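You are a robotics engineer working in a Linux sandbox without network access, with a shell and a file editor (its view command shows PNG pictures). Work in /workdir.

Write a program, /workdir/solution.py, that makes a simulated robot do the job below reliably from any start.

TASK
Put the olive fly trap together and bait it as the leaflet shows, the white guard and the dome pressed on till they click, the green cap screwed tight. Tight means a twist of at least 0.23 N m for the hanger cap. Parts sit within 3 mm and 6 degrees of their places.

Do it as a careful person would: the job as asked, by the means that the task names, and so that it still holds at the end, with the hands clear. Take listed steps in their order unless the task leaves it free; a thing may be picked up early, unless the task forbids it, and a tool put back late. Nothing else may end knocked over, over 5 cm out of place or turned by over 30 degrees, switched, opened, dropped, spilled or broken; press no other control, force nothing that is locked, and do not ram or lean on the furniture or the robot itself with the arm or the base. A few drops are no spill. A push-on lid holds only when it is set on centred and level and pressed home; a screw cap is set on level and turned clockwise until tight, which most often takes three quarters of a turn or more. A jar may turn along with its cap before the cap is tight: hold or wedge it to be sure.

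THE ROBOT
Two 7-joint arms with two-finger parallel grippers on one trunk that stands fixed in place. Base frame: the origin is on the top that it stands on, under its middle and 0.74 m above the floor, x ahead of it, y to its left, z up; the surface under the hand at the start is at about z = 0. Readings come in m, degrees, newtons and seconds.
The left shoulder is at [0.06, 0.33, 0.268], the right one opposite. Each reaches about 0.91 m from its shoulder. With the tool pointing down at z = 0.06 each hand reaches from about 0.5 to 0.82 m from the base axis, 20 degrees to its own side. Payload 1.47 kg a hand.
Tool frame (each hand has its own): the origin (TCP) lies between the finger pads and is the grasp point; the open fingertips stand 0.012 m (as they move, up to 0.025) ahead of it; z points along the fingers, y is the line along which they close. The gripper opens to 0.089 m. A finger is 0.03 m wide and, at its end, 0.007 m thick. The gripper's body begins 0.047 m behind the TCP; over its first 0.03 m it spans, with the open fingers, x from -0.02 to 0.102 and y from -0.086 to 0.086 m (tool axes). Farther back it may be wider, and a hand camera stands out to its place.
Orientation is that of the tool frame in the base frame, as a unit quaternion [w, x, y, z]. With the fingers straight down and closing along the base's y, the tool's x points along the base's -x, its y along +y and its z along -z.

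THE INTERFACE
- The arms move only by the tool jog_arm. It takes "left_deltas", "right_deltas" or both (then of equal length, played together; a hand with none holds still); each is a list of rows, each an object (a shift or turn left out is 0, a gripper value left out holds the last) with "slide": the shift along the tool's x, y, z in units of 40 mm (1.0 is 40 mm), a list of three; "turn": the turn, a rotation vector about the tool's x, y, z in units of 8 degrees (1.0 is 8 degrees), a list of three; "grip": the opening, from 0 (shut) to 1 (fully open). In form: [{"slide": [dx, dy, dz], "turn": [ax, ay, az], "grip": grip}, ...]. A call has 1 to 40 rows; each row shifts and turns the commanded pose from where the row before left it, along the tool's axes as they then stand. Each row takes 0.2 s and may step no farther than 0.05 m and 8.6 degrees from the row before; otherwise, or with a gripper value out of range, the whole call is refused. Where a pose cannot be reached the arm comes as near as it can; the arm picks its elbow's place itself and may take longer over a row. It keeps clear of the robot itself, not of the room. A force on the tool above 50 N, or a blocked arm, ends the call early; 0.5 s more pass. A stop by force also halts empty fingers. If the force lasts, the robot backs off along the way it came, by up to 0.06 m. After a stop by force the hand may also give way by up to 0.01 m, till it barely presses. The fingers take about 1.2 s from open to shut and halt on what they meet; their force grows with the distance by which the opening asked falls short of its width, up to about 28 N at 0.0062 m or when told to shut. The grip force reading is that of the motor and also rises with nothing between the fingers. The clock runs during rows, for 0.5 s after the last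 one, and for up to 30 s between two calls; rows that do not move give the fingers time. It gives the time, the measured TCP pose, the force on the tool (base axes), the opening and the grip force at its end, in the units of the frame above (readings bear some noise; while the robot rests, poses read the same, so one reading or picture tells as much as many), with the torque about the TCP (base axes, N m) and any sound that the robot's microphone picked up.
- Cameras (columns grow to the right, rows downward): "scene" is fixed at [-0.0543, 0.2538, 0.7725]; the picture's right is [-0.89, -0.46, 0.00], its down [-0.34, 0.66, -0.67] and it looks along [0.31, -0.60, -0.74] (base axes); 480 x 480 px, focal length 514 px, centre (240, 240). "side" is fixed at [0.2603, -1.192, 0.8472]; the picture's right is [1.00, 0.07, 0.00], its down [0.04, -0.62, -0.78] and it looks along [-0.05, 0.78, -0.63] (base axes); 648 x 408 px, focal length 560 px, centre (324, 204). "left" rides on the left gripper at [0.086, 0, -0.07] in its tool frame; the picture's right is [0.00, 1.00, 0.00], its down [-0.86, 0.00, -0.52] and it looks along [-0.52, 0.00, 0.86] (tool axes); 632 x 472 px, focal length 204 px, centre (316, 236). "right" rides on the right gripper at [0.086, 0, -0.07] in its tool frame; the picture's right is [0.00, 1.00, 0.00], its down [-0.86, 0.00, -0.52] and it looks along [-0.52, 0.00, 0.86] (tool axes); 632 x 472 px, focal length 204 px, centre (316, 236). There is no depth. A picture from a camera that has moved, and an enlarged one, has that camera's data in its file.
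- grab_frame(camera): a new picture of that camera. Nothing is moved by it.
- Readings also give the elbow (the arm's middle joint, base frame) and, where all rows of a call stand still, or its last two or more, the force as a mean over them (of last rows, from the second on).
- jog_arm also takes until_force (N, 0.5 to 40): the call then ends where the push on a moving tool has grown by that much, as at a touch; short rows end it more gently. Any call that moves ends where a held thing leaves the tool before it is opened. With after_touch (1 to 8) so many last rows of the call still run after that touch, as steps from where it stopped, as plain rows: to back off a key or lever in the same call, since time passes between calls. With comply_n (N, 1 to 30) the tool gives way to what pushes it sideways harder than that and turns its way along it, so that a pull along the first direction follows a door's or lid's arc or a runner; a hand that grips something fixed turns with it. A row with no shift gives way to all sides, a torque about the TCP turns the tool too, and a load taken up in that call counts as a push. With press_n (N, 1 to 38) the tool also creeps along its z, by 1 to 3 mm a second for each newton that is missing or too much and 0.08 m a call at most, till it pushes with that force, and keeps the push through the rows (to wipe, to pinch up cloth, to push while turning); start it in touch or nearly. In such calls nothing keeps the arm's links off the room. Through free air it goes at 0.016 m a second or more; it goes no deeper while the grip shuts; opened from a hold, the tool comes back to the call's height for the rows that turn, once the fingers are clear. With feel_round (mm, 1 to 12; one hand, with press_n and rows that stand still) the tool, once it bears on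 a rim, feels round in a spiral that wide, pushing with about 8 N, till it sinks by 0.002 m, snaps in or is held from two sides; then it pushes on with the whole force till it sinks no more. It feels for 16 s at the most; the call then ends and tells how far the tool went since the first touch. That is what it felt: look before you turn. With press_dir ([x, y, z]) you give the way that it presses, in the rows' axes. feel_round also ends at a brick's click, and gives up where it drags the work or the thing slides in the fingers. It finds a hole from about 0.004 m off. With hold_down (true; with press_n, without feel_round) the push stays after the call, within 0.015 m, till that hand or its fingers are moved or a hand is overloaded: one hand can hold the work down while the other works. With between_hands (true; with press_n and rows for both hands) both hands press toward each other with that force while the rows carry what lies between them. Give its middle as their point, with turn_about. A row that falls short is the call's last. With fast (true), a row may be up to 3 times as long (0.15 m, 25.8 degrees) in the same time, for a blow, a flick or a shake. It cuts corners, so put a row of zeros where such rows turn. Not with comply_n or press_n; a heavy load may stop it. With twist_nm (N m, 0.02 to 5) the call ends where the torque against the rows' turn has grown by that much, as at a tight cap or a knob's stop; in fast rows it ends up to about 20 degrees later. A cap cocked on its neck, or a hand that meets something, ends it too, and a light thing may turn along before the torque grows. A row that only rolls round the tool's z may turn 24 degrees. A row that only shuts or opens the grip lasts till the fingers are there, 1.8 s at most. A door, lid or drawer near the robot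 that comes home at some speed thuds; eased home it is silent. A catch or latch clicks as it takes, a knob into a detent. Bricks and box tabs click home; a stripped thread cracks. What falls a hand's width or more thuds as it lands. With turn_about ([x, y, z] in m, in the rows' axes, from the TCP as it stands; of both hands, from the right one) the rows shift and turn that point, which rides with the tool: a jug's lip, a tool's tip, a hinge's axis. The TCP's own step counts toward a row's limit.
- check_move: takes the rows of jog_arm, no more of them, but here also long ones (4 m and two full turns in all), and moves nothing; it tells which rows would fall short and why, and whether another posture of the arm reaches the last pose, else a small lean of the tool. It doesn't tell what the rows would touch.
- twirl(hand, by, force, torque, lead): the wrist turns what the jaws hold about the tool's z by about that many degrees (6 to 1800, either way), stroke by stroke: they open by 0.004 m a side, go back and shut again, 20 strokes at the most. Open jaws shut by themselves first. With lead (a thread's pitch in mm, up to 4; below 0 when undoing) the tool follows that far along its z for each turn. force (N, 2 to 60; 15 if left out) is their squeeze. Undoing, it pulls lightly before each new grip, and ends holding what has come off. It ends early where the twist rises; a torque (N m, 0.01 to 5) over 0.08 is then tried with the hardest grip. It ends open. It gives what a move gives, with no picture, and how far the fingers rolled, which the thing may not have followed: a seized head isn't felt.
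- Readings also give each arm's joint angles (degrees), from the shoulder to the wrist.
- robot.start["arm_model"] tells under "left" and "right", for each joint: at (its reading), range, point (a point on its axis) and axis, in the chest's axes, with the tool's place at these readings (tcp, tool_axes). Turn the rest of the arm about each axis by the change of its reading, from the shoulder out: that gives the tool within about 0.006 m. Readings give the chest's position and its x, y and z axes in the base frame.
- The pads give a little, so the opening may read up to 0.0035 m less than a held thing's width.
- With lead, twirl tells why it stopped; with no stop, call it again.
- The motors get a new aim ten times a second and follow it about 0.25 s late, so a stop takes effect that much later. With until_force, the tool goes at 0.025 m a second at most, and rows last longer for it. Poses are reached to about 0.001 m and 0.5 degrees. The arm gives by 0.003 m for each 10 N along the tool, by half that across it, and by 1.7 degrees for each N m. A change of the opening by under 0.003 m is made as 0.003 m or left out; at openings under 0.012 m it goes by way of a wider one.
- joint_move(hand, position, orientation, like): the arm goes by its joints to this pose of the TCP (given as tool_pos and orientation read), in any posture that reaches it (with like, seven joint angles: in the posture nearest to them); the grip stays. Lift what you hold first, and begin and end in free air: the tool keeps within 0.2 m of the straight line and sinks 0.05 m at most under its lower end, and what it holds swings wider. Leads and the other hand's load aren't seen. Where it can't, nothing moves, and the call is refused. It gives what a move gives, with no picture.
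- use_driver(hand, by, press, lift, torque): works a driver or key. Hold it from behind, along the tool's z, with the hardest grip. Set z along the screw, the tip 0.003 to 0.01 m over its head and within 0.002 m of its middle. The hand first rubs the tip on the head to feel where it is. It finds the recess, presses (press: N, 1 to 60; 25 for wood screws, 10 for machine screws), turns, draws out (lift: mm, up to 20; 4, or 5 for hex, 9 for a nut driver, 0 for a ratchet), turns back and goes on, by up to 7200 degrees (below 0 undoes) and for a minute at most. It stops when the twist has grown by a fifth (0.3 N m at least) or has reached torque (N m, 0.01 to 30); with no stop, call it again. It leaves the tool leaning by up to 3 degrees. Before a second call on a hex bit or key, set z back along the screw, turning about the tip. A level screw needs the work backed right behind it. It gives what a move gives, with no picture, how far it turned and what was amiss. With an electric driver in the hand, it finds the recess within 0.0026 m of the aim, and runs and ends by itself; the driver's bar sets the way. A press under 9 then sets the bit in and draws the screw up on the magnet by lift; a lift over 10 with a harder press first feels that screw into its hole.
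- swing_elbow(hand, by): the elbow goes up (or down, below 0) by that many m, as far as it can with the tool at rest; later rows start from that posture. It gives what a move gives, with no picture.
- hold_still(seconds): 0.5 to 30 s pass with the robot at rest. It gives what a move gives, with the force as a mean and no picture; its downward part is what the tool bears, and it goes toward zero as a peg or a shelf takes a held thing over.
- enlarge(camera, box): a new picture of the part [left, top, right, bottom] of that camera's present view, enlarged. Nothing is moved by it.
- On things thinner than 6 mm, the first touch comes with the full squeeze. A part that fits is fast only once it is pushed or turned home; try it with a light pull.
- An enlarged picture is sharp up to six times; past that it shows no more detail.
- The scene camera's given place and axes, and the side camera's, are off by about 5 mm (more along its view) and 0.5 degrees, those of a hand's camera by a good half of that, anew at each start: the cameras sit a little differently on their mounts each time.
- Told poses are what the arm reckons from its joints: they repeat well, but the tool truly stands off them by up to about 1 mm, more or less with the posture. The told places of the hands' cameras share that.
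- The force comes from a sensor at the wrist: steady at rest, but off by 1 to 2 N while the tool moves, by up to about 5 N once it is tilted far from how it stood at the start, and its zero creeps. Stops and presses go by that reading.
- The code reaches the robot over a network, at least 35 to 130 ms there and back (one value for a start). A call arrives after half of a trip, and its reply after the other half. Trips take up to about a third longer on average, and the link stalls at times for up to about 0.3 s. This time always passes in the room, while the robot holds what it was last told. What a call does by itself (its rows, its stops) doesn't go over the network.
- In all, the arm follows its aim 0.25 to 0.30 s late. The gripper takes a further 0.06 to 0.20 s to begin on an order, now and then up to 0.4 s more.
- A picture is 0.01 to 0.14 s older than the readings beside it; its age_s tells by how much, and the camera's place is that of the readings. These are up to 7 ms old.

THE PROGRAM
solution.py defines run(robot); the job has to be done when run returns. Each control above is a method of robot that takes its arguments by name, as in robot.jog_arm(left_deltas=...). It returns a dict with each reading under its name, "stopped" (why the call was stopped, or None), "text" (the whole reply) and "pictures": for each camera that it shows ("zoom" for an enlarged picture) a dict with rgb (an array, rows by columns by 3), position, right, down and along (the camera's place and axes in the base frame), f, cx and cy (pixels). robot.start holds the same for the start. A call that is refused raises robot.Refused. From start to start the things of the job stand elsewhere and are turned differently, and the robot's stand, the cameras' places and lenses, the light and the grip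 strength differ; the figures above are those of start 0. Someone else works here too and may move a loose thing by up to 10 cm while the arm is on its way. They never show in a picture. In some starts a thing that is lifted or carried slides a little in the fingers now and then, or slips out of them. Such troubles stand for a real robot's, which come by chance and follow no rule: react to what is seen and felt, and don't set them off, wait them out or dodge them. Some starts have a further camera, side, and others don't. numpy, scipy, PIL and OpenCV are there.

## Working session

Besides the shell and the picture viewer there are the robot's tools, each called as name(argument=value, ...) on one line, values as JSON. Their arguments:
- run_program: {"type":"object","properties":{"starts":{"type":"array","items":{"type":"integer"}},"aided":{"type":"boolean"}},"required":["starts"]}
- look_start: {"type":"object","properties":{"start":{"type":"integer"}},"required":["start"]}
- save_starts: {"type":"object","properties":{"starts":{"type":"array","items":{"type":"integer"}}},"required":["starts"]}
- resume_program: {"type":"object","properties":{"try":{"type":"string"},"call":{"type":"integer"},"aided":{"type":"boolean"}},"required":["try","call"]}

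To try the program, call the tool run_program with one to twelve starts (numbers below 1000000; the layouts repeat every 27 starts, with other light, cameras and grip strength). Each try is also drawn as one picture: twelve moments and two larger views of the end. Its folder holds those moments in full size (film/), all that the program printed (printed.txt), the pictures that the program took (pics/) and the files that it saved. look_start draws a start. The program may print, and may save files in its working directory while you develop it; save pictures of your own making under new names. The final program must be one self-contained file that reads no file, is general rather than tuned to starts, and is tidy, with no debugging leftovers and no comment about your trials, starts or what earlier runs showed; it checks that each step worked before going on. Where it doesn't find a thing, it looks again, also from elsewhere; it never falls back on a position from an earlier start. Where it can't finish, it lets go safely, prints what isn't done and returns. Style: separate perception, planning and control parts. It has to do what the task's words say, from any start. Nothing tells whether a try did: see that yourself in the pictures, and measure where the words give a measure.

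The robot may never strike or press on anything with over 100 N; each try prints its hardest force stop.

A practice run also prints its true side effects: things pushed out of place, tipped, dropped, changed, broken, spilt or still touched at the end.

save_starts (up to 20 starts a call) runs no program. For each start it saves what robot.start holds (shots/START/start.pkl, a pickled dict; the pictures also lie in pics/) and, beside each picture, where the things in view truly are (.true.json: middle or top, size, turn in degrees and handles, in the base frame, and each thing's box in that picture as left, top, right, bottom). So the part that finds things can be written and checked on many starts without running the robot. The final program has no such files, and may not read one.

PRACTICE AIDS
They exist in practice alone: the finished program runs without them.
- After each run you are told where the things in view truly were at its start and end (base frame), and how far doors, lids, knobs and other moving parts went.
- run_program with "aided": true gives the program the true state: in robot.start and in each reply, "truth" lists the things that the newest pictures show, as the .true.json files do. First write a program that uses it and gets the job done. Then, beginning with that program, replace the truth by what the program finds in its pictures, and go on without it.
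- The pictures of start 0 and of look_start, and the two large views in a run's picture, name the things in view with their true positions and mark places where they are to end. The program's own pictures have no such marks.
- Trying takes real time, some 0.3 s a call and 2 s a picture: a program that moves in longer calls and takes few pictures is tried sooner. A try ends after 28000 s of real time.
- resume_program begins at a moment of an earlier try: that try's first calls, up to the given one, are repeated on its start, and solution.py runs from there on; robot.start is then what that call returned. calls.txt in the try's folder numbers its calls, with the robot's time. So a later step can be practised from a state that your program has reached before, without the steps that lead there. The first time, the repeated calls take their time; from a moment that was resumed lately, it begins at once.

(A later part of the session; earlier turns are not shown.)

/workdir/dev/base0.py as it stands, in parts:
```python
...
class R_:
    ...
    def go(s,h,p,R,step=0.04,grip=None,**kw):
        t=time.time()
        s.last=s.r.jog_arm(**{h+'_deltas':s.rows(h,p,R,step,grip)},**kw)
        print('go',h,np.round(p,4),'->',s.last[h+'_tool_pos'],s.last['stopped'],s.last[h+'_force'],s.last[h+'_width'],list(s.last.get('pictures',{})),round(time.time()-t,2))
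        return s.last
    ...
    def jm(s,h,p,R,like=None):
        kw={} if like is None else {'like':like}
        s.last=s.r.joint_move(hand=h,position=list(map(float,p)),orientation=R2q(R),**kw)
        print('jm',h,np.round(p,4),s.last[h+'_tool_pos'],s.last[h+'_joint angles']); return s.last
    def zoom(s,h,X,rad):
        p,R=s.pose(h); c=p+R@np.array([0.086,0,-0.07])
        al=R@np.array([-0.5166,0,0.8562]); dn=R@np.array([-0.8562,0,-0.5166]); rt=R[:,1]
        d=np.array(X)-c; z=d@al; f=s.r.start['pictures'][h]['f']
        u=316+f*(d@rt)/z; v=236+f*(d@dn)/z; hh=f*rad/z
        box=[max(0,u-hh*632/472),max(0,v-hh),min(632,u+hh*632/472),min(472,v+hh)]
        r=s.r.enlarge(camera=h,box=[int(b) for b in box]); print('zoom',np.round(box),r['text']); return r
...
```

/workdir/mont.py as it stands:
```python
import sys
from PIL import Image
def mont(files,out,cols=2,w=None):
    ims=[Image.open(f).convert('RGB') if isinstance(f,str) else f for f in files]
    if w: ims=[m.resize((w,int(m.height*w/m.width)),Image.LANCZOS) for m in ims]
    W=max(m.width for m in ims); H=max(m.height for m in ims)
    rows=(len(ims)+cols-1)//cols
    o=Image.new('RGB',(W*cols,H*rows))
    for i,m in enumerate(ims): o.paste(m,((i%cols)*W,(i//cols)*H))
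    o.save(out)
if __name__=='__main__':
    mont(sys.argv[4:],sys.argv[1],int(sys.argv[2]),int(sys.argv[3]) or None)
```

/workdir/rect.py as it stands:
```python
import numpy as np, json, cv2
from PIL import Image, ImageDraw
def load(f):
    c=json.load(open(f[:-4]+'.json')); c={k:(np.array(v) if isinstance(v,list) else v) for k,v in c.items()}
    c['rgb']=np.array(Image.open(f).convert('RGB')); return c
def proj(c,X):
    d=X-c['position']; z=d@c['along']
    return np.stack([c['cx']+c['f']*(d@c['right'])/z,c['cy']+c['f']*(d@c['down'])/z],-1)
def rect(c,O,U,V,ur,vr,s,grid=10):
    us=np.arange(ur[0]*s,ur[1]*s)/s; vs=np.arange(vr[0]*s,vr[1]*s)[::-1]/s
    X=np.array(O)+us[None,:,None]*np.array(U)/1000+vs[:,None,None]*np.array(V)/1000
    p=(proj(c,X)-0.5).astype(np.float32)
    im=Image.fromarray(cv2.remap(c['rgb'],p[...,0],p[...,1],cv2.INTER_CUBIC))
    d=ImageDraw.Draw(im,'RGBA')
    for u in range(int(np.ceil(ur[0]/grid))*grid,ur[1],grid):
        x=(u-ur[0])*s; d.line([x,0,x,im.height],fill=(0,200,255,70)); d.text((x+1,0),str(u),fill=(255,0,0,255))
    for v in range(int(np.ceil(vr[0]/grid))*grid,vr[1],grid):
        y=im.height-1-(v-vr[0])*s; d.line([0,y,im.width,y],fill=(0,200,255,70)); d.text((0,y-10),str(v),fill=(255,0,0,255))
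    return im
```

```bash
cd /workdir; cut -c1-900 runs/006_start2/printed.txt | head -24
```

```text
go right [ 0.3  -0.45  0.3 ] -> [0.2997, -0.4503, 0.3005] None [0.0, 0.5, -0.3] 0.0888 [] 1.92
go left [ 0.2  -0.09  0.14] -> [0.2041, -0.0851, 0.145] None [-0.1, -0.1, 0.1] 0.0888 [] 3.17
CHK {'stopped': None, 'text': 'left hand would fall short: row 1, 2, 3, 4, 5, 6, 7, 8, 9, 10, 11 (row 1: joint 1, 7 at its end (1 is at the shoulder); short by 0.001 m and 7.0 degrees; another posture of the arm reaches the last pose)', 'left hand would fall short': 'row 1, 2, 3, 4, 5, 6, 7, 8, 9, 10, 11 (row 1: joint 1, 7 at its end (1 is at the shoulder); short by 0.001 m and 7.0 degrees; another posture of the arm reaches the last pose)'}
CHK {'stopped': None, 'text': 'every row is in reach', 'every row is in reach': ''}
go left [ 0.2  -0.09  0.14] -> [0.2036, -0.0841, 0.1452] None [-0.3, -0.1, 0.0] 0.0888 [] 0.7
left_tool_pos: [0.2036, -0.0841, 0.1452] | left_orientation: [0.003, 0.852, 0.524, -0.001] | left_joint angles: [175.1, -84.9, -73.2, 124.5, -76.3, 100.5, -175.2] | left_elbow: [0.3539, 0.305, 0.309] | left hand out of reach, approached as far as the arm can: row 1 (row 1: joint 1, 7 at its end (1 is at the shoulder); short by 0.001 m and 7.0 degrees) | right_tool_pos: [0.2997, -0.4502, 0.3003] | right_orientation: [0.0, 0.0, 1.0, 0.0] | right_joint angles: [42.9, -65.1, -39.5, 137.2, -35.9, 99.6, -163.1] | right_elbow: [-0.0991, -0.524, 0.428] | left joints allow a turn about the tool's z of: [0.0, -360.0]
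go left [ 0.213 -0.     0.22 ] -> [0.2133, -0.0002, 0.2204] None [0.3, -0.3, 0.2] 0.0888 [] 1.19
CHK {'stopped': None, 'text': 'left hand would fall short: row 6 (row 6: joint 2, 7 at its end (1 is at the shoulder); short by 0.014 m and 6.0 degrees; another posture of the arm reaches the last pose)', 'left hand would fall short': 'row 6 (row 6: joint 2, 7 at its end (1 is at the shoulder); short by 0.014 m and 6.0 degrees; another posture of the arm reaches the last pose)'}
go left [0.213 0.1   0.22 ] -> [0.2126, 0.0856, 0.2203] None [0.1, -0.2, -0.6] 0.0888 [] 1.4
left_tool_pos: [0.2126, 0.0856, 0.2203] | left_orientation: [0.234, 0.668, 0.666, -0.234] | left_joint angles: [105.5, -115.6, -59.9, 170.2, -68.0, 81.8, -175.2] | left_elbow: [0.177, 0.5829, 0.165] | left hand out of reach, approached as far as the arm can: row 6 (row 6: joint 2, 7 at its end (1 is at the shoulder); short by 0.014 m and 6.0 degrees) | right_tool_pos: [0.2998, -0.4501, 0.3002] | right_orientation: [0.0, 0.0, 1.0, 0.0] | right_joint angles: [42.9, -65.1, -39.6, 137.2, -35.9, 99.6, -163.1] | right_elbow: [-0.0991, -0.524, 0.428] | left joints allow a turn about the tool's z of: [0.0, -360.0]
go left [0.3  0.1  0.25] -> [0.3004, 0.1005, 0.2498] None [-0.1, -0.3, -0.3] 0.0888 [] 2.34
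CHK {'stopped': None, 'text': "left hand would fall short: row 6 (row 6: the arm would meet the robot's body; short by 0.005 m and 0.0 degrees; no clear posture reaches the last pose from here; it does with the tool turned by [0.0, 15.0, 0.0] degrees about the base axes)", 'left hand would fall short': "row 6 (row 6: the arm would meet the robot's body; short by 0.005 m and 0.0 degrees; no clear posture reaches the last pose from here; it does with the tool turned by [0.0, 15.0, 0.0] degrees about the base axes)"}
CHK {'stopped': None, 'text': "left hand would fall short: row 7, 8, 9 (row 7: the arm would meet the robot's body; short by 0.006 m and 0.0 degrees; no clear posture reaches the last pose from here; it does with the tool turned by [21.0, 21.0, 0.0] degrees about the base axes)", 'left hand would fall short': "row 7, 8, 9 (row 7: the arm would meet the robot's body; short by 0.006 m and 0.0 degrees; no clear posture reaches the last pose from here; it does with the tool turned by [21.0, 21.0, 0.0] degrees about the base axes)"}
CHK {'stopped': None, 'text': 'left hand would fall short: row 11, 12, 13, 14 (row 11: the arm is stretched; short by 0.039 m and 0.0 degrees; no clear posture reaches the last pose from here)', 'left hand would fall short': 'row 11, 12, 13, 14 (row 11: the arm is stretched; short by 0.039 m and 0.0 degrees; no clear posture reaches the last pose from here)'}
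REF [0.15, 0.25, 0.2] 0 it found no way there; nothing moved
REF [0.15, 0.25, 0.2] 90 it found no way there; nothing moved
jm left [0.15 0.25 0.2 ] [0.1497, 0.2504, 0.1997] [35.2, -87.1, 3.9, 171.3, 4.0, 95.7, 36.0]
REF [0.15, 0.25, 0.2] 270 it found no way there; nothing moved
REF [0.1, 0.2, 0.15] 0 it found no way there; nothing moved
jm left [0.1  0.2  0.15] [0.0998, 0.2003, 0.1493] [81.3, -85.8, -8.5, 179.4, -8.5, 86.4, -8.9]
REF [0.1, 0.2, 0.15] 180 it found no way there; nothing moved
REF [0.1, 0.2, 0.15] 270 it found no way there; nothing moved
REF [0.05, 0.2, 0.15] 0 it found no way there; nothing moved
jm left [0.05 0.2  0.15] [0.05, 0.2, 0.1499] [90.5, -87.8, 4.1, 179.8, 4.0, 88.0, 0.5]
```

```bash
cd /workdir; python3 mont.py v/a.png 3 0 shots/{1,2,3,6,10,11,12,13,5}/pics/000_side.png; for i in 1 2 3 6 10 11 12 13 5; do cat shots/$i/pics/000_side.json | cut -c1-45; cat shots/$i/pics/000_scene.json | cut -c1-45; done
```

```text
{"position": [-0.0072, 0.0146, 1.0684], "righ
{"position": [0.3255, -0.5677, 0.7326], "righ
{"position": [0.5233, 0.5578, 0.6521], "right
{"position": [-0.2237, 0.3431, 0.7936], "righ
{"position": [0.0548, 0.0668, 1.0384], "right
{"position": [0.5307, 0.7613, 0.9666], "right
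{"position": [-0.2473, -0.2281, 0.9097], "rig
{"position": [0.4321, -0.5334, 0.6789], "righ
{"position": [-0.258, 0.9282, 0.9872], "right
{"position": [0.5717, -0.5416, 0.7654], "righ
{"position": [0.3882, 0.3967, 0.7756], "right
{"position": [-0.493, 0.4699, 1.0128], "right
{"position": [-0.0674, -0.3172, 0.8748], "rig
{"position": [0.5886, 0.4016, 0.8746], "right
{"position": [0.0691, 0.0366, 0.9492], "right
{"position": [0.1584, -1.1986, 0.8714], "righ
{"position": [0.6066, -0.6828, 0.5876], "righ
{"position": [-0.087, 0.4811, 0.7797], "right
```

View /workdir/v/a.png

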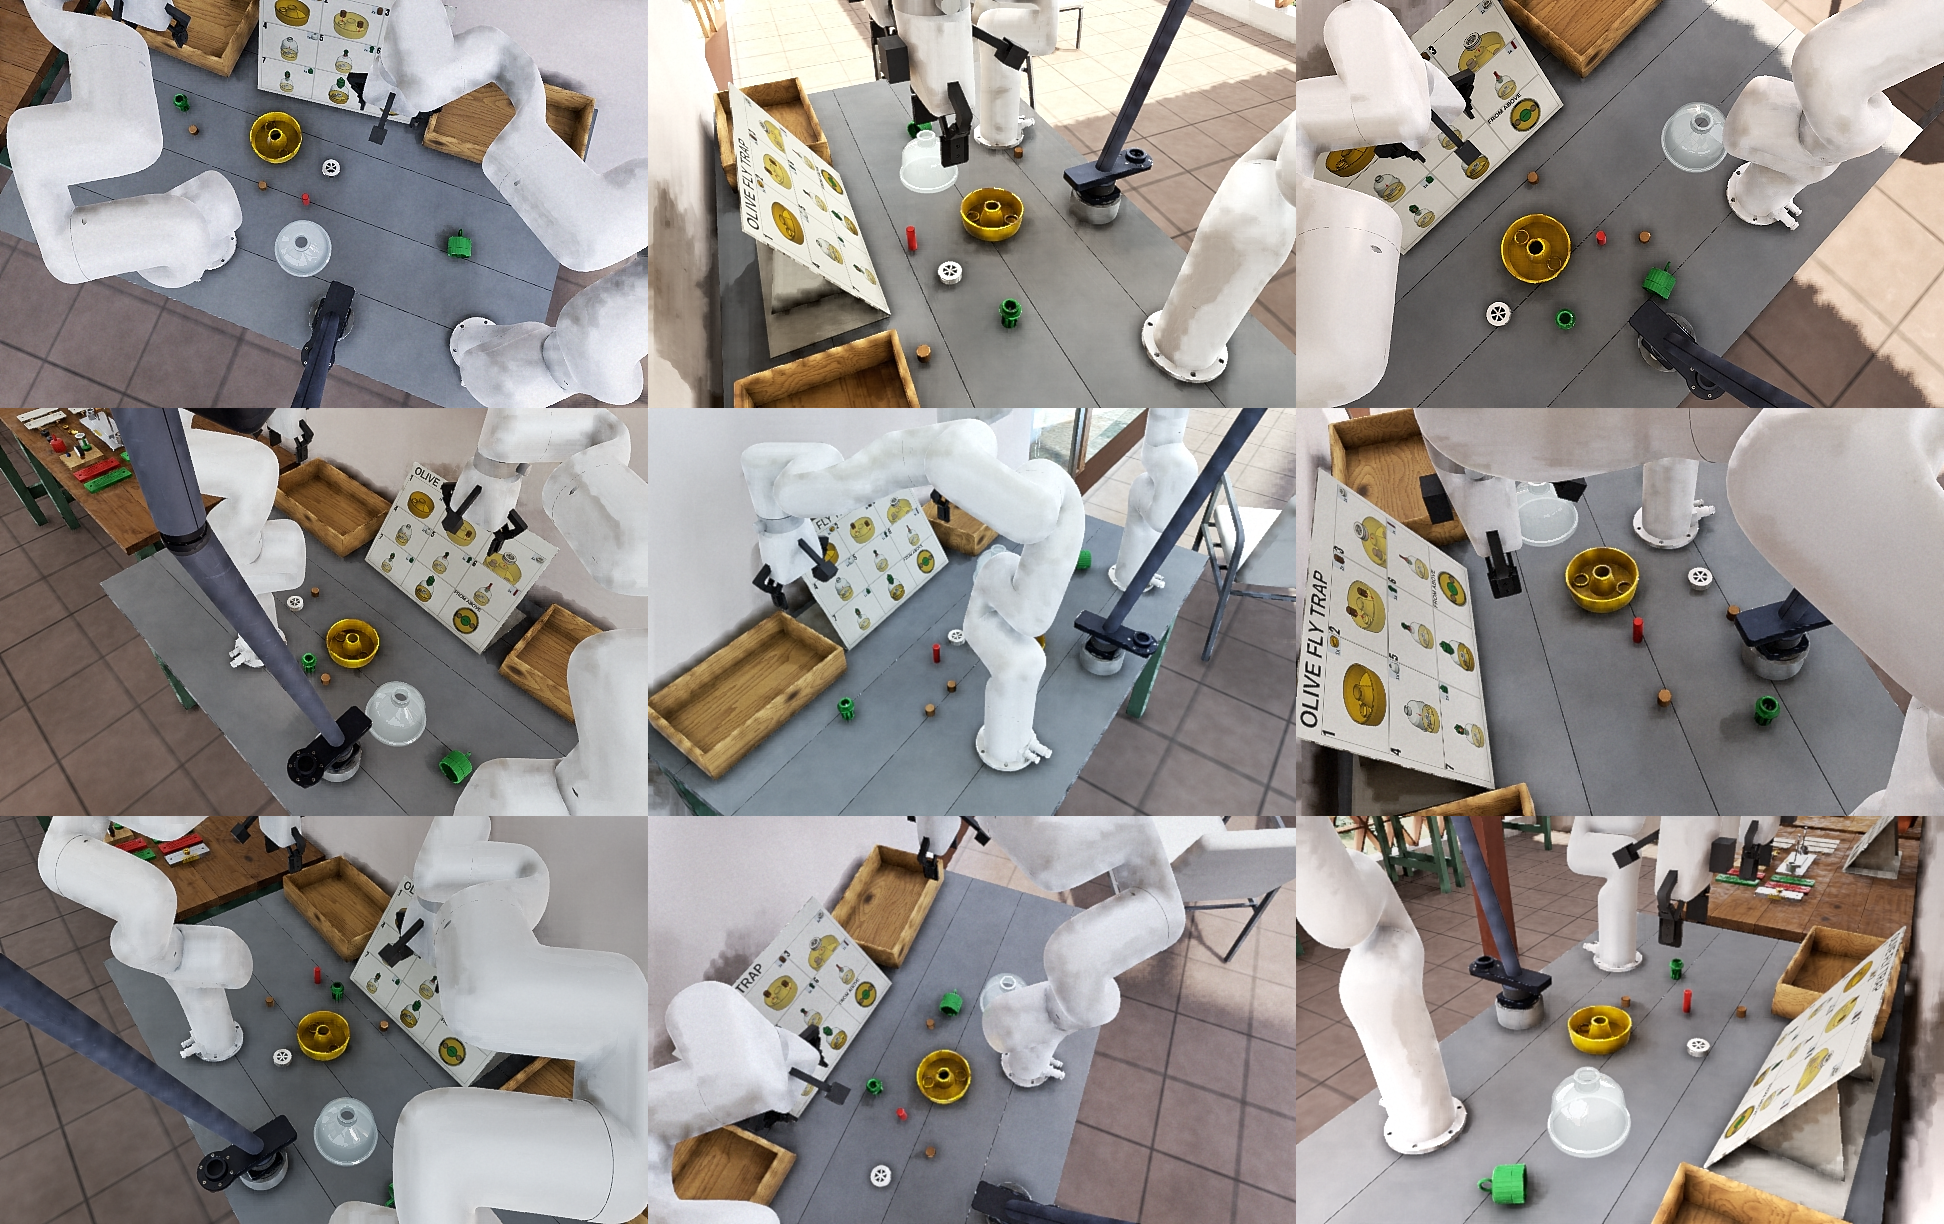

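```bash
cd /workdir; python3 - <<'EOF'
import pickle,numpy as np
from rect import *; from mont import mont
np.set_printoptions(precision=4,suppress=True,linewidth=150)
for s in (0,2,5):
    st=pickle.load(open(f'shots/{s}/start.pkl','rb'))
    for h in ('left','right'):
        m=st['arm_model'][h]; P=np.array(m['point']); A=np.array(m['axis'])
        print(s,h,m['at'],np.linalg.norm(np.diff(P,axis=0),axis=1),np.array(m['tcp'])+st['chest position']-st[h+'_tool_pos'], np.linalg.norm(m['tcp']-P[6]))
print({k:(type(v),getattr(v,'shape',None)) for k,v in st['pictures']['left'].items()})
ims=[rect(load(f'shots/{s}/pics/000_{c}.png'),[0,0,0],[1,0,0],[0,0,1],(-300,200),(-30,700),1,50) for s,c in [(2,'side'),(5,'side'),(10,'side'),(6,'scene')]]
mont(ims,'v/a.png',4)
EOF
```

```text
0 left [44.49, 5.57, 5.66, 97.67, -0.56, 76.82, -129.75] [0.     0.2931 0.0526 0.3512 0.     0.1233] [ 0.0001  0.     -0.0002] 0.14980003337783337
0 right [-73.74, -21.36, 47.8, 125.9, 16.72, 69.64, 146.08] [0.     0.293  0.0525 0.3512 0.     0.1232] [ 0.0003  0.0002 -0.0004] 0.1498
2 left [60.71, -21.0, -21.42, 115.58, -7.58, 84.08, -138.7] [0.     0.2931 0.0525 0.3511 0.     0.1233] [-0.0002  0.0001  0.    ] 0.1498001668890926
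2 right [62.56, -31.74, -24.81, 123.73, -12.8, 85.71, -137.9] [0.     0.293  0.0525 0.3512 0.     0.1232] [0.     0.     0.0001] 0.14980003337783337
5 left [82.58, -41.25, -47.05, 123.24, -28.94, 87.84, -135.12] [0.     0.293  0.0524 0.3512 0.     0.1233] [-0.0002  0.0001  0.0003] 0.1497003006009006
5 right [43.03, -13.27, -4.42, 115.95, -0.96, 77.25, -141.05] [0.     0.293  0.0525 0.3512 0.     0.1231] [0.     0.0001 0.0002] 0.14980013351128899
{'position': (<class 'numpy.ndarray'>, (3,)), 'right': (<class 'numpy.ndarray'>, (3,)), 'down': (<class 'numpy.ndarray'>, (3,)), 'along': (<class 'numpy.ndarray'>, (3,)), 'f': (<class 'float'>, None), 'cx': (<class 'float'>, None), 'cy': (<class 'float'>, None), 'age_s': (<class 'float'>, None), 'rgb': (<class 'numpy.ndarray'>, (472, 632, 3))}
```

View /workdir/v/a.png

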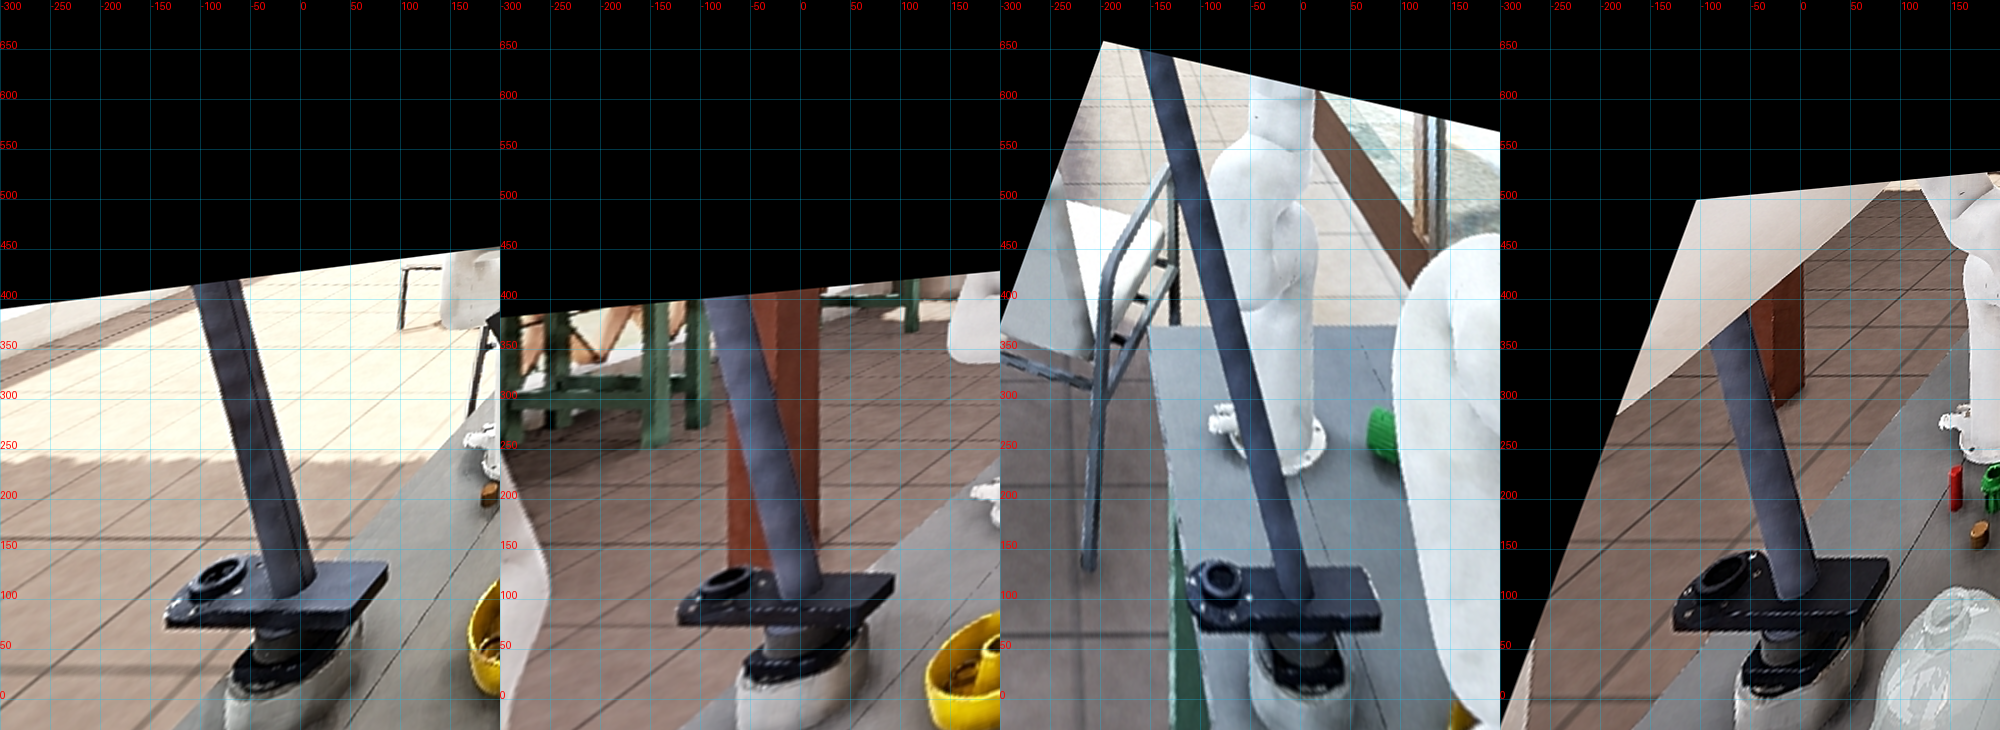

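```bash
cd /workdir; mkdir -p src; cat > src/a_geometry.py <<'EOF'
"""Puts the olive fly trap together: tablets, bee guard, dome, lure cage, scent lure, hanger cap.

Parts of this file: geometry (what the things and the robot look like), perception (where
things are), planning (how to get there), control (moving and feeling), and the job itself.
Lengths are in metres and angles in degrees unless a name says otherwise.
"""
import cv2
import numpy as np
from scipy import ndimage
from scipy.spatial.transform import Rotation

# ======================================================================================
# Geometry
# ======================================================================================

HANDS = ("left", "right")
UP = np.array([0.0, 0.0, 1.0])
FULL_OPENING = 0.089
HAND_CAMERA = np.array([0.086, 0.0, -0.07])


class Trouble(Exception):
    """A step could not be done."""


def unit(v):
    v = np.asarray(v, float)
    return v / np.maximum(np.linalg.norm(v, axis=-1, keepdims=True), 1e-12)


def turn(axis, degrees):
    return Rotation.from_rotvec(unit(axis) * np.radians(degrees)).as_matrix()


def angle_between(a, b):
    return float(np.degrees(np.arccos(np.clip(unit(a) @ unit(b), -1.0, 1.0))))


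def wrap(degrees, period=360.0):
    return (degrees + period / 2) % period - period / 2


def heading(v):
    return float(np.degrees(np.arctan2(v[1], v[0])))


def level_direction(degrees):
    return np.array([np.cos(np.radians(degrees)), np.sin(np.radians(degrees)), 0.0])


def pose(position, axes):
    frame = np.eye(4)
    frame[:3, :3], frame[:3, 3] = axes, position
    return frame


def carry(frame, points):
    return np.asarray(points) @ frame[:3, :3].T + frame[:3, 3]


def shifted(frame, shift):
    return pose(frame[:3, 3] + shift, frame[:3, :3])


def tool_axes(yaw, lean=0.0):
    """Fingers down, the camera on the side opposite to `yaw`; a positive lean lowers the camera."""
    return turn(UP, yaw) @ np.diag([-1.0, 1.0, -1.0]) @ turn([0, 1, 0], -lean)


def axes_along(axis):
    """Some right-handed axes whose z is `axis`."""
    z = unit(axis)
    x = unit(np.cross([0.0, 1.0, 0.0] if abs(z[1]) < 0.8 else [1.0, 0.0, 0.0], z))
    return np.column_stack([x, np.cross(z, x), z])


def fingertip_reach(opening):
    """How far the fingertips stand ahead of the TCP; they swing forward as they shut."""
    return float(np.sqrt(0.0547 ** 2 - (opening / 2 - 0.0095) ** 2) - 0.030)


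def gripper_spheres(opening):
    """The gripper as spheres (x, y, z, radius) in the tool frame."""
    tip, half = fingertip_reach(opening), opening / 2
    spheres = []
    for side in (-1, 1):
        spheres += [(x, side * (half + 0.0033), tip - z, 0.0035)
                    for x in (-0.0125, -0.004, 0.004, 0.0125) for z in (0.0035, 0.012, 0.022, 0.035)]
        spheres += [(x, side * (half + 0.008), tip - z, 0.005) for x in (-0.004, 0.004) for z in (0.014, 0.024, 0.034)]
        spheres += [(0, side * (half + 0.010), tip - 0.048, 0.014), (0, side * (half + 0.025), tip - 0.062, 0.013),
                    (0, side * (0.044 + 0.72 * half), -0.050 - 0.45 * half, 0.012)]
        spheres += [(0.005, side * 0.026, -0.075, 0.030), (0.005, side * 0.020, -0.108, 0.036)]
    spheres += [(0.005, 0, -0.075, 0.028), (0, 0, -0.145, 0.045), (-0.043, 0, -0.093, 0.021), (-0.043, 0, -0.115, 0.021),
                (0.092, 0, -0.083, 0.021), (0.062, 0, -0.108, 0.014)]
    return np.array(spheres)


class Arm:
    """Kinematics of one arm, for many postures at once."""

    def __init__(self, model, chest):
        self.at = np.array(model["at"], float)
        self.low, self.high = np.array(model["range"], float).T
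        self.points = carry(chest, model["point"])
        self.axes = unit(np.array(model["axis"]) @ chest[:3, :3].T)
        x, _, z = np.array(model["tool_axes"]) @ chest[:3, :3].T
        y = unit(np.cross(z, x))
        self.tool = pose(carry(chest, model["tcp"]), np.column_stack([np.cross(y, unit(z)), y, unit(z)]))
        self.shoulder = self.points[0]
        self.sense = float(np.sign(self.axes[0, 2]))
        self._skew = np.array([np.cross(np.eye(3), axis) for axis in self.axes])
        self._links, self._centres, self.radii = self._link_spheres()

    def _link_spheres(self):
        p, a, s = self.points, self.axes, self.sense
        forearm = unit(a[4] * np.sign(a[4] @ (p[4] - p[3])))
        tool_z = self.tool[:3, 2]
        table = [(0, p[0] - 0.09 * UP, 0.050), (0, p[0] - 0.03 * UP - 0.02 * a[1], 0.058), (0, p[0] - 0.015 * a[1], 0.058),
                 (1, p[0] + 0.06 * a[1], 0.058), (1, 0.7 * p[0] + 0.3 * p[2] + 0.05 * a[1], 0.055),
                 (1, 0.45 * p[0] + 0.55 * p[2] + 0.01 * a[1], 0.052), (2, 0.2 * p[0] + 0.8 * p[2], 0.055),
                 (2, p[3] + 0.01 * a[3], 0.058), (3, p[3] - 0.06 * a[3], 0.055),
                 (3, p[4] - 0.27 * forearm - 0.04 * a[3], 0.060), (3, p[4] - 0.21 * forearm, 0.052),
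                 (4, p[4] - 0.14 * forearm, 0.050), (4, p[4] - 0.08 * forearm + 0.02 * a[5], 0.052),
                 (4, p[4] + 0.035 * a[5], 0.050), (5, p[4] - 0.02 * a[5], 0.050),
                 (5, p[6] - 0.095 * tool_z, 0.050), (5, p[6] - 0.04 * tool_z, 0.046)]
        links, centres, radii = zip(*table)
        return np.array(links), np.array(centres), np.array(radii)

    def _chain(self, postures):
        angles = np.radians(np.atleast_2d(postures) - self.at)[..., None, None]
        turns = np.eye(3) + np.sin(angles) * self._skew + (1 - np.cos(angles)) * (self._skew @ self._skew)
        chain = np.tile(np.eye(4), turns.shape[:2] + (1, 1))
        chain[..., :3, :3] = turns
        chain[..., :3, 3] = self.points - np.einsum("njab,jb->nja", turns, self.points)
        for joint in range(1, 7):
            chain[:, joint] = chain[:, joint - 1] @ chain[:, joint]
        return chain

    def tool_poses(self, postures):
        return self._chain(postures)[:, 6] @ self.tool

    def link_centres(self, postures):
        chain = self._chain(postures)[:, self._links]
        return np.einsum("nkab,kb->nka", chain[..., :3, :3], self._centres) + chain[..., :3, 3]

    def solve(self, goals, seeds, rounds=30):
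        """Postures near the seeds that reach the goals, and whether each does. Joint 3 is kept still."""
        q = np.array(np.broadcast_to(seeds, (len(goals), 7)), float)
        weights = np.array([1, 1, 0.02, 1, 1, 1, 1.0])
        for _ in range(rounds + 1):
            chain = self._chain(q)
            tool = chain[:, 6] @ self.tool
            shift = goals[:, :3, 3] - tool[:, :3, 3]
            twist = Rotation.from_matrix(goals[:, :3, :3] @ tool[:, :3, :3].transpose(0, 2, 1)).as_rotvec()
            error = np.concatenate([shift, 0.2 * twist], axis=1)
            reached = np.linalg.norm(error, axis=1) < 3e-4
            if reached.all():
                break
            axes = np.einsum("njab,jb->nja", chain[..., :3, :3], self.axes)
            points = np.einsum("njab,jb->nja", chain[..., :3, :3], self.points) + chain[..., :3, 3]
            slopes = np.concatenate([np.cross(axes, tool[:, None, :3, 3] - points), 0.2 * axes], axis=2) * weights[:, None]
            normal = slopes.transpose(0, 2, 1) @ slopes + 1e-4 * np.eye(6)
            step = np.degrees(weights * (slopes @ np.linalg.solve(normal, error[..., None]))[..., 0])
            q += step * np.minimum(1.0, 25.0 / np.maximum(np.abs(step).max(axis=1, keepdims=True), 1e-9))
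        return q, reached

    def upright_postures(self, goals):
        """Postures with the elbow on top that reach the goals, and whether each does."""
        wrists = goals[:, :3, 3] - 0.25 * goals[:, :3, 2] - self.shoulder
        seeds = np.tile([0.0, -30.0, 0.0, 125.0, 0.0, 85.0, 0.0], (len(goals), 1))
        seeds[:, 0] = self.sense * np.degrees(np.arctan2(wrists[:, 1], wrists[:, 0]))
        offset = self.tool_poses(seeds)[:, :3, :3].transpose(0, 2, 1) @ goals[:, :3, :3]
        roll = np.degrees(np.arctan2(offset[:, 1, 0] - offset[:, 0, 1], offset[:, 0, 0] + offset[:, 1, 1]))
        seeds[:, 6] = roll * np.sign(self.axes[6] @ self.tool[:3, 2])
        q, reached = self.solve(goals, seeds, rounds=40)
        q[:, [0, 4, 6]] = wrap(q[:, [0, 4, 6]])
        return q, reached

    def slack(self, postures):
        """The least distance of each joint from the ends of its range."""
        return np.minimum(postures - self.low, self.high - postures)


EOF
cat > t1.py <<'EOF'
import pickle
exec(open('src/a_geometry.py').read())
from rect import *; from mont import mont
ims=[]
for s,cam in [(1,'side'),(10,'side'),(12,'side'),(3,'scene'),(6,'scene'),(0,'side')]:
    st=pickle.load(open(f'shots/{s}/start.pkl','rb'))
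    c=st['pictures'][cam]; im=cv2.resize(c['rgb'],None,fx=1.3,fy=1.3)
    for h in HANDS:
        a=Arm(st['arm_model'][h],pose(st['chest position'],np.array(st['chest axes']).T))
        q=np.array(st[h+'_joint angles']); T=a.tool_poses(q)[0]; g=gripper_spheres(0.089)
        X=np.vstack([a.link_centres(q)[0],carry(T,g[:,:3])]); r=np.r_[a.radii,g[:,3]]
        for x,rr in zip(X,r):
            z=(x-c['position'])@c['along']
            if z>0.1: cv2.circle(im,tuple((proj(c,x)*1.3).astype(int).tolist()),int(1.3*c['f']*rr/z),(255,0,0) if h=='left' else (0,0,255),1)
        if s==1:
            G=np.array([pose([0.3,0.1*a.sense*-1,0.1],tool_axes(y,l)) for y in (0,90,180,270) for l in (0,45)])
            print(*a.upright_postures(G)[0].round(0),a.upright_postures(G)[1],sep='\n')
    ims.append(Image.fromarray(im))
mont(ims,'v/a.png',2)
EOF
python3 t1.py
```

```text
[  44.  -14.   -0.  155.   -0.   39. -136.]
[ 60. -19.   0. 167. -84.  38. -47.]
[ 44. -14.  -0. 155.  -0.  39. -46.]
[ 59.  16.   0. 123. -22.  82. -20.]
[ 44. -14.  -0. 155.  -0.  39.  44.]
[ 29.  17.  -0. 122.  21.  82.  19.]
[ 44. -14.  -0. 155.  -0.  39. 134.]
[ 27. -18.  -0. 166.  81.  40.  47.]
[ True  True  True  True  True  True  True  True]
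[  44.  -14.    0.  155.   -0.   39. -136.]
[ 60. -19.   0. 167. -84.  38. -47.]
[ 44. -14.   0. 155.  -0.  39. 134.]
[ 27. -18.  -0. 166.  81.  40.  47.]
[ 44. -14.   0. 155.  -0.  39.  44.]
[ 29.  17.  -0. 122.  21.  82.  19.]
[ 44. -14.   0. 155.  -0.  39. -46.]
[ 59.  16.   0. 123. -22.  82. -20.]
[ True  True  True  True  True  True  True  True]
```

View /workdir/v/a.png

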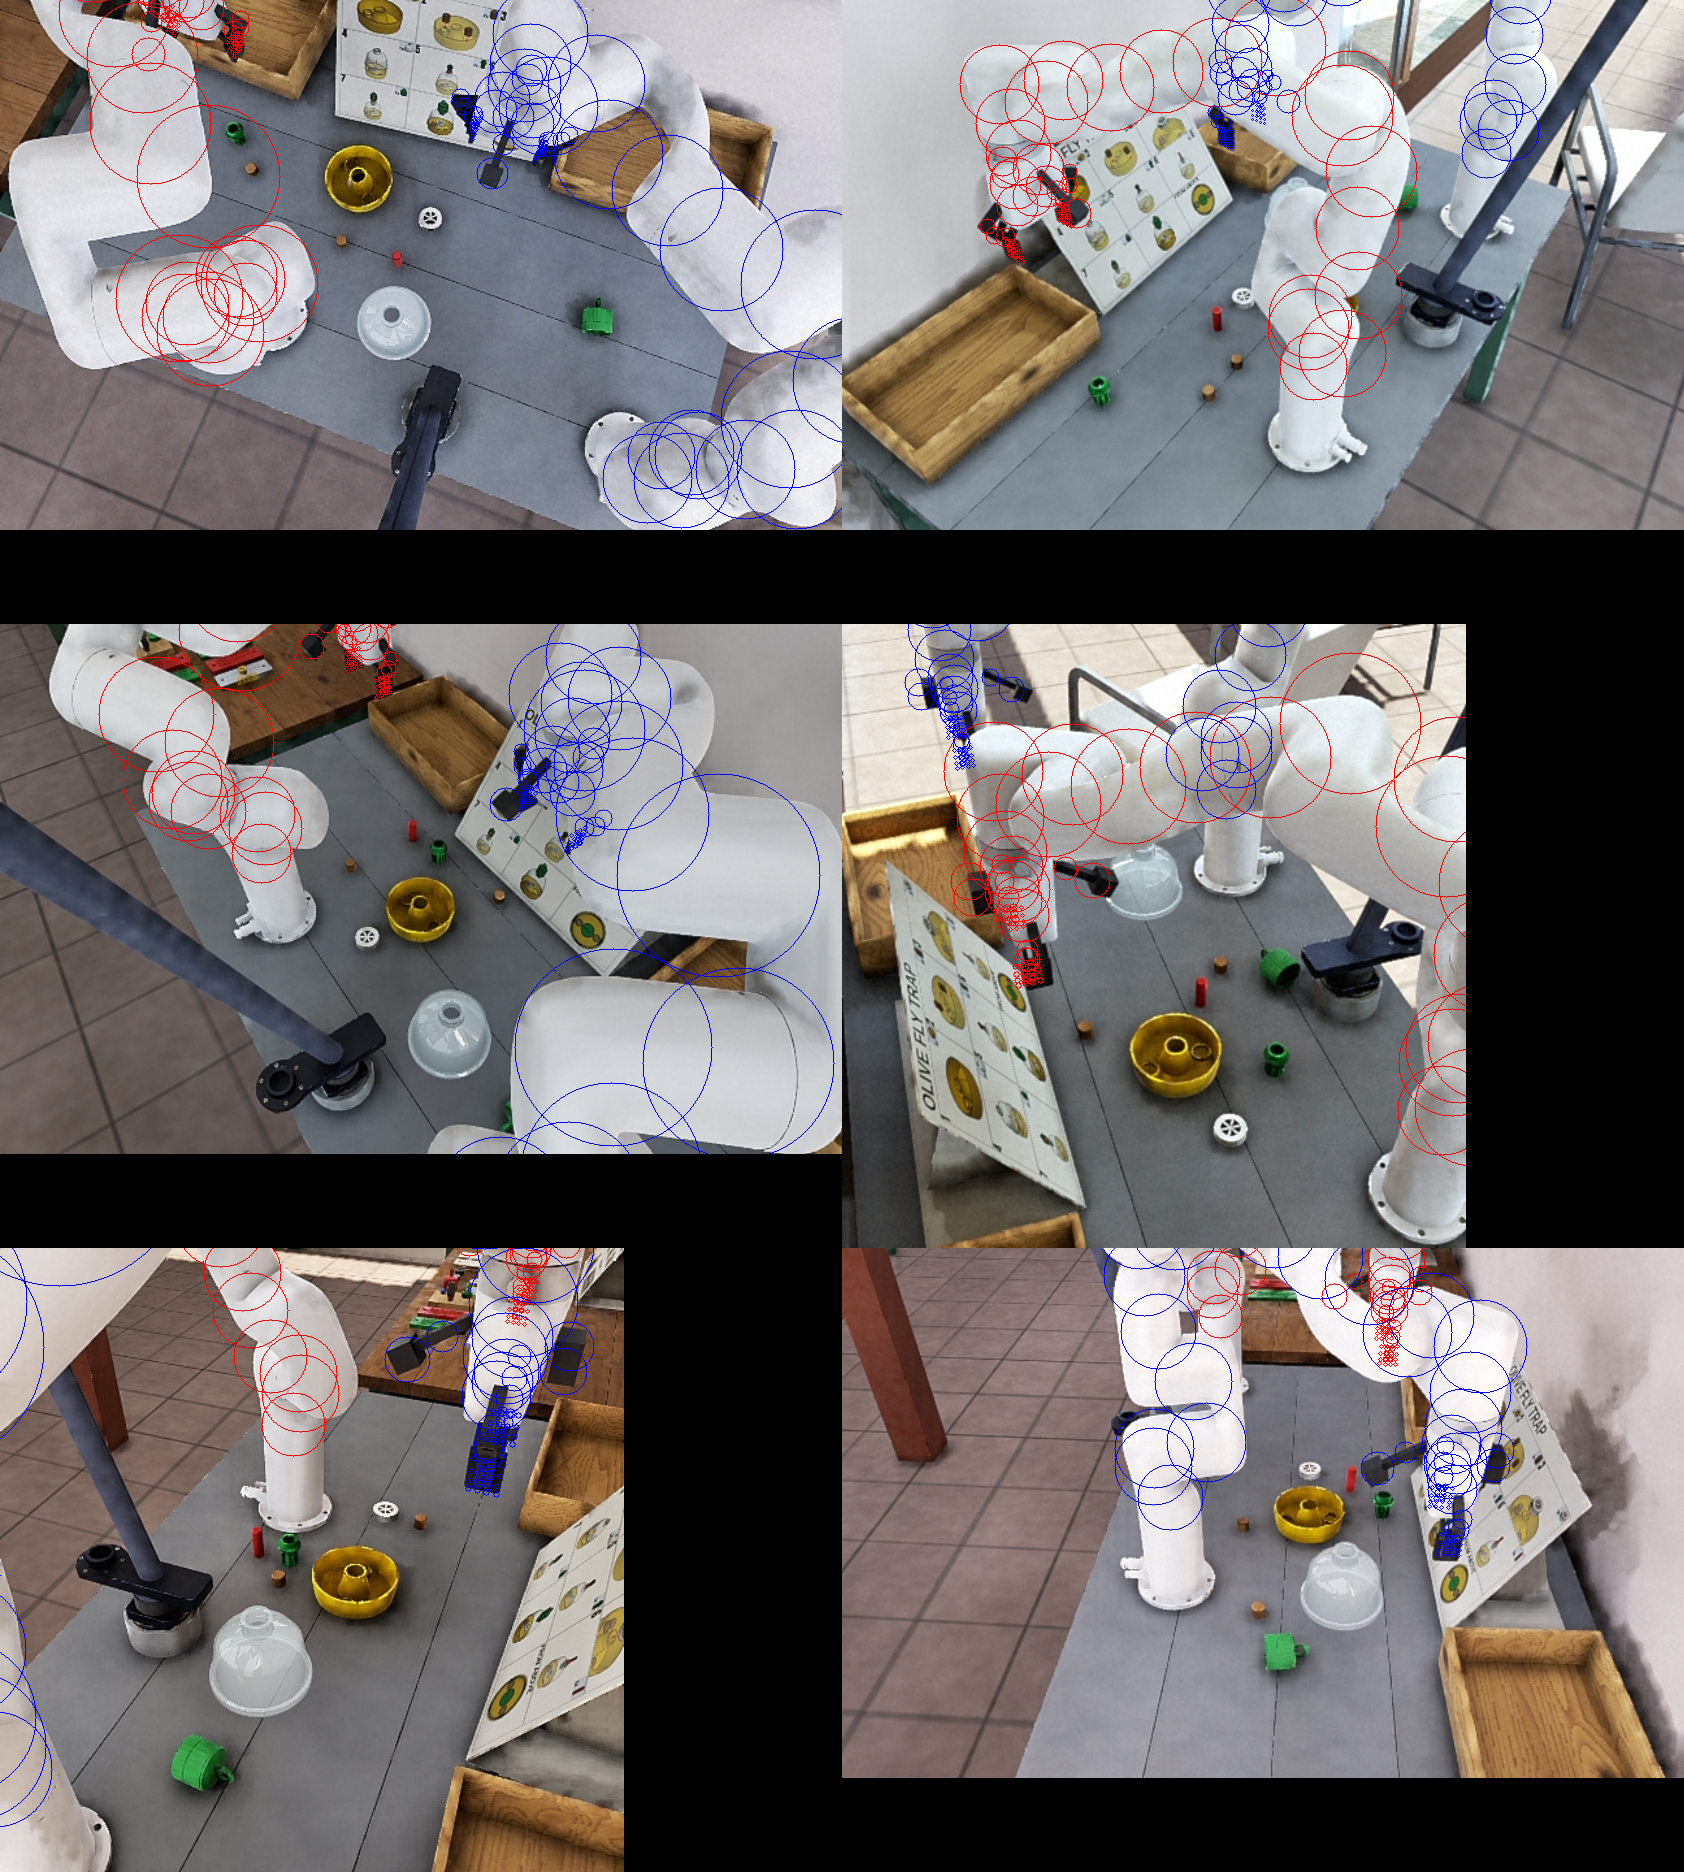

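```bash
cd /workdir; python3 - <<'EOF'
s=open('src/a_geometry.py').read()
s=s.replace("p, a, s = self.points, self.axes, self.sense","p, a = self.points, self.sense * self.axes")
s=s.replace("""(4, p[4] - 0.14 * forearm, 0.050), (4, p[4] - 0.08 * forearm + 0.02 * a[5], 0.052),
                 (4, p[4] + 0.035 * a[5], 0.050), (5, p[4] - 0.02 * a[5], 0.050),""","""(4, p[4] - 0.14 * forearm, 0.052), (4, p[4] - 0.07 * forearm, 0.065),
                 (4, p[4] + 0.04 * a[5], 0.052), (4, p[4] - 0.04 * a[5], 0.052),""")
open('src/a_geometry.py','w').write(s)
EOF
cat > dev/base1.py <<'EOF'
class R2(R_):
    def __init__(s,robot):
        super().__init__(robot); st=robot.start
        s.arm={h:Arm(st['arm_model'][h],pose(st['chest position'],np.array(st['chest axes']).T)) for h in HANDS}
    def to(s,h,p,R):
        q,ok=s.arm[h].upright_postures(pose(p,R)[None])
        print('  want',q[0].round(1),ok[0])
        t=s.last['time']
        try: s.jm(h,p,R,like=[float(x) for x in q[0]]); print('   took',round(s.last['time']-t,1),s.last['stopped']); return True
        except s.r.Refused as e: print('REFUSED',e); return False
EOF
cat > dev/e3.py <<'EOF'
def run(robot):
    r=R2(robot)
    def side(h,c,yaw,d,z,rad,lean=45):
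        u=level_direction(yaw); p=np.array([c[0],c[1],0])-u*d; R=tool_axes(yaw,lean)
        if r.to(h,p+[0,0,0.22],R):
            r.go(h,p+[0,0,z],R); r.zoom(h,c,rad); print(r.last[h+'_joint angles']); r.go(h,p+[0,0,0.22],R)
    def top(h,c,yaw,d,z,rad):
        u=level_direction(yaw); p=np.array([c[0],c[1],0])-u*d
        if r.to(h,p+[0,0,z],tool_axes(yaw)): r.zoom(h,c,rad)
    B=[0.213,-0.051,0.021]
    r.to('right',[0.3,-0.5,0.3],tool_axes(180))
    r.to('left',[0.3,0.1,0.3],tool_axes(90))
    for yaw,d,z in [(0,-0.03,0.12),(60,0,0.1),(120,-0.05,0.14),(180,0.0,0.2),(180,-0.03,0.1),(225,-0.06,0.2)]:
        top('left',B,yaw,d,z,0.075)
    side('left',B,60,0.11,0.06,0.06)
    top('left',[0.292,0.18,0.024],90,-0.04,0.12,0.035)
    side('left',[0.292,0.18,0.024],80,0.04,0.055,0.03)
    side('left',[0.441,0.184,0.01],75,0.03,0.05,0.02)
    side('left',[0.344,0.048,0.007],45,0.03,0.06,0.022)
    side('left',[0.385,-0.045,0.026],70,0.04,0.06,0.035)
    r.to('left',[0.3,0.4,0.3],tool_axes(180))
    D=[0.278,-0.249,0.054]
    for yaw,d,z in [(90,-0.03,0.17),(180,-0.0,0.17),(270,-0.06,0.19)]:
        top('right',D,yaw,d,z,0.085)
    side('right',D,-110,0.1,0.12,0.075)
    side('right',D,-110,0.11,0.07,0.075)
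    C=[0.234,-0.416,0.025]
    r.to('right',[0.3,-0.4,0.3],tool_axes(215))
    top('right',C,215,-0.05,0.14,0.05)
    top('right',C,215,0.04,0.1,0.05)
    top('right',C,125,-0.05,0.14,0.05)
    side('right',C,125,0.06,0.055,0.04)
EOF
cat src/a_geometry.py dev/base0.py dev/base1.py dev/e3.py > solution.py
```

```text
(no output)
```

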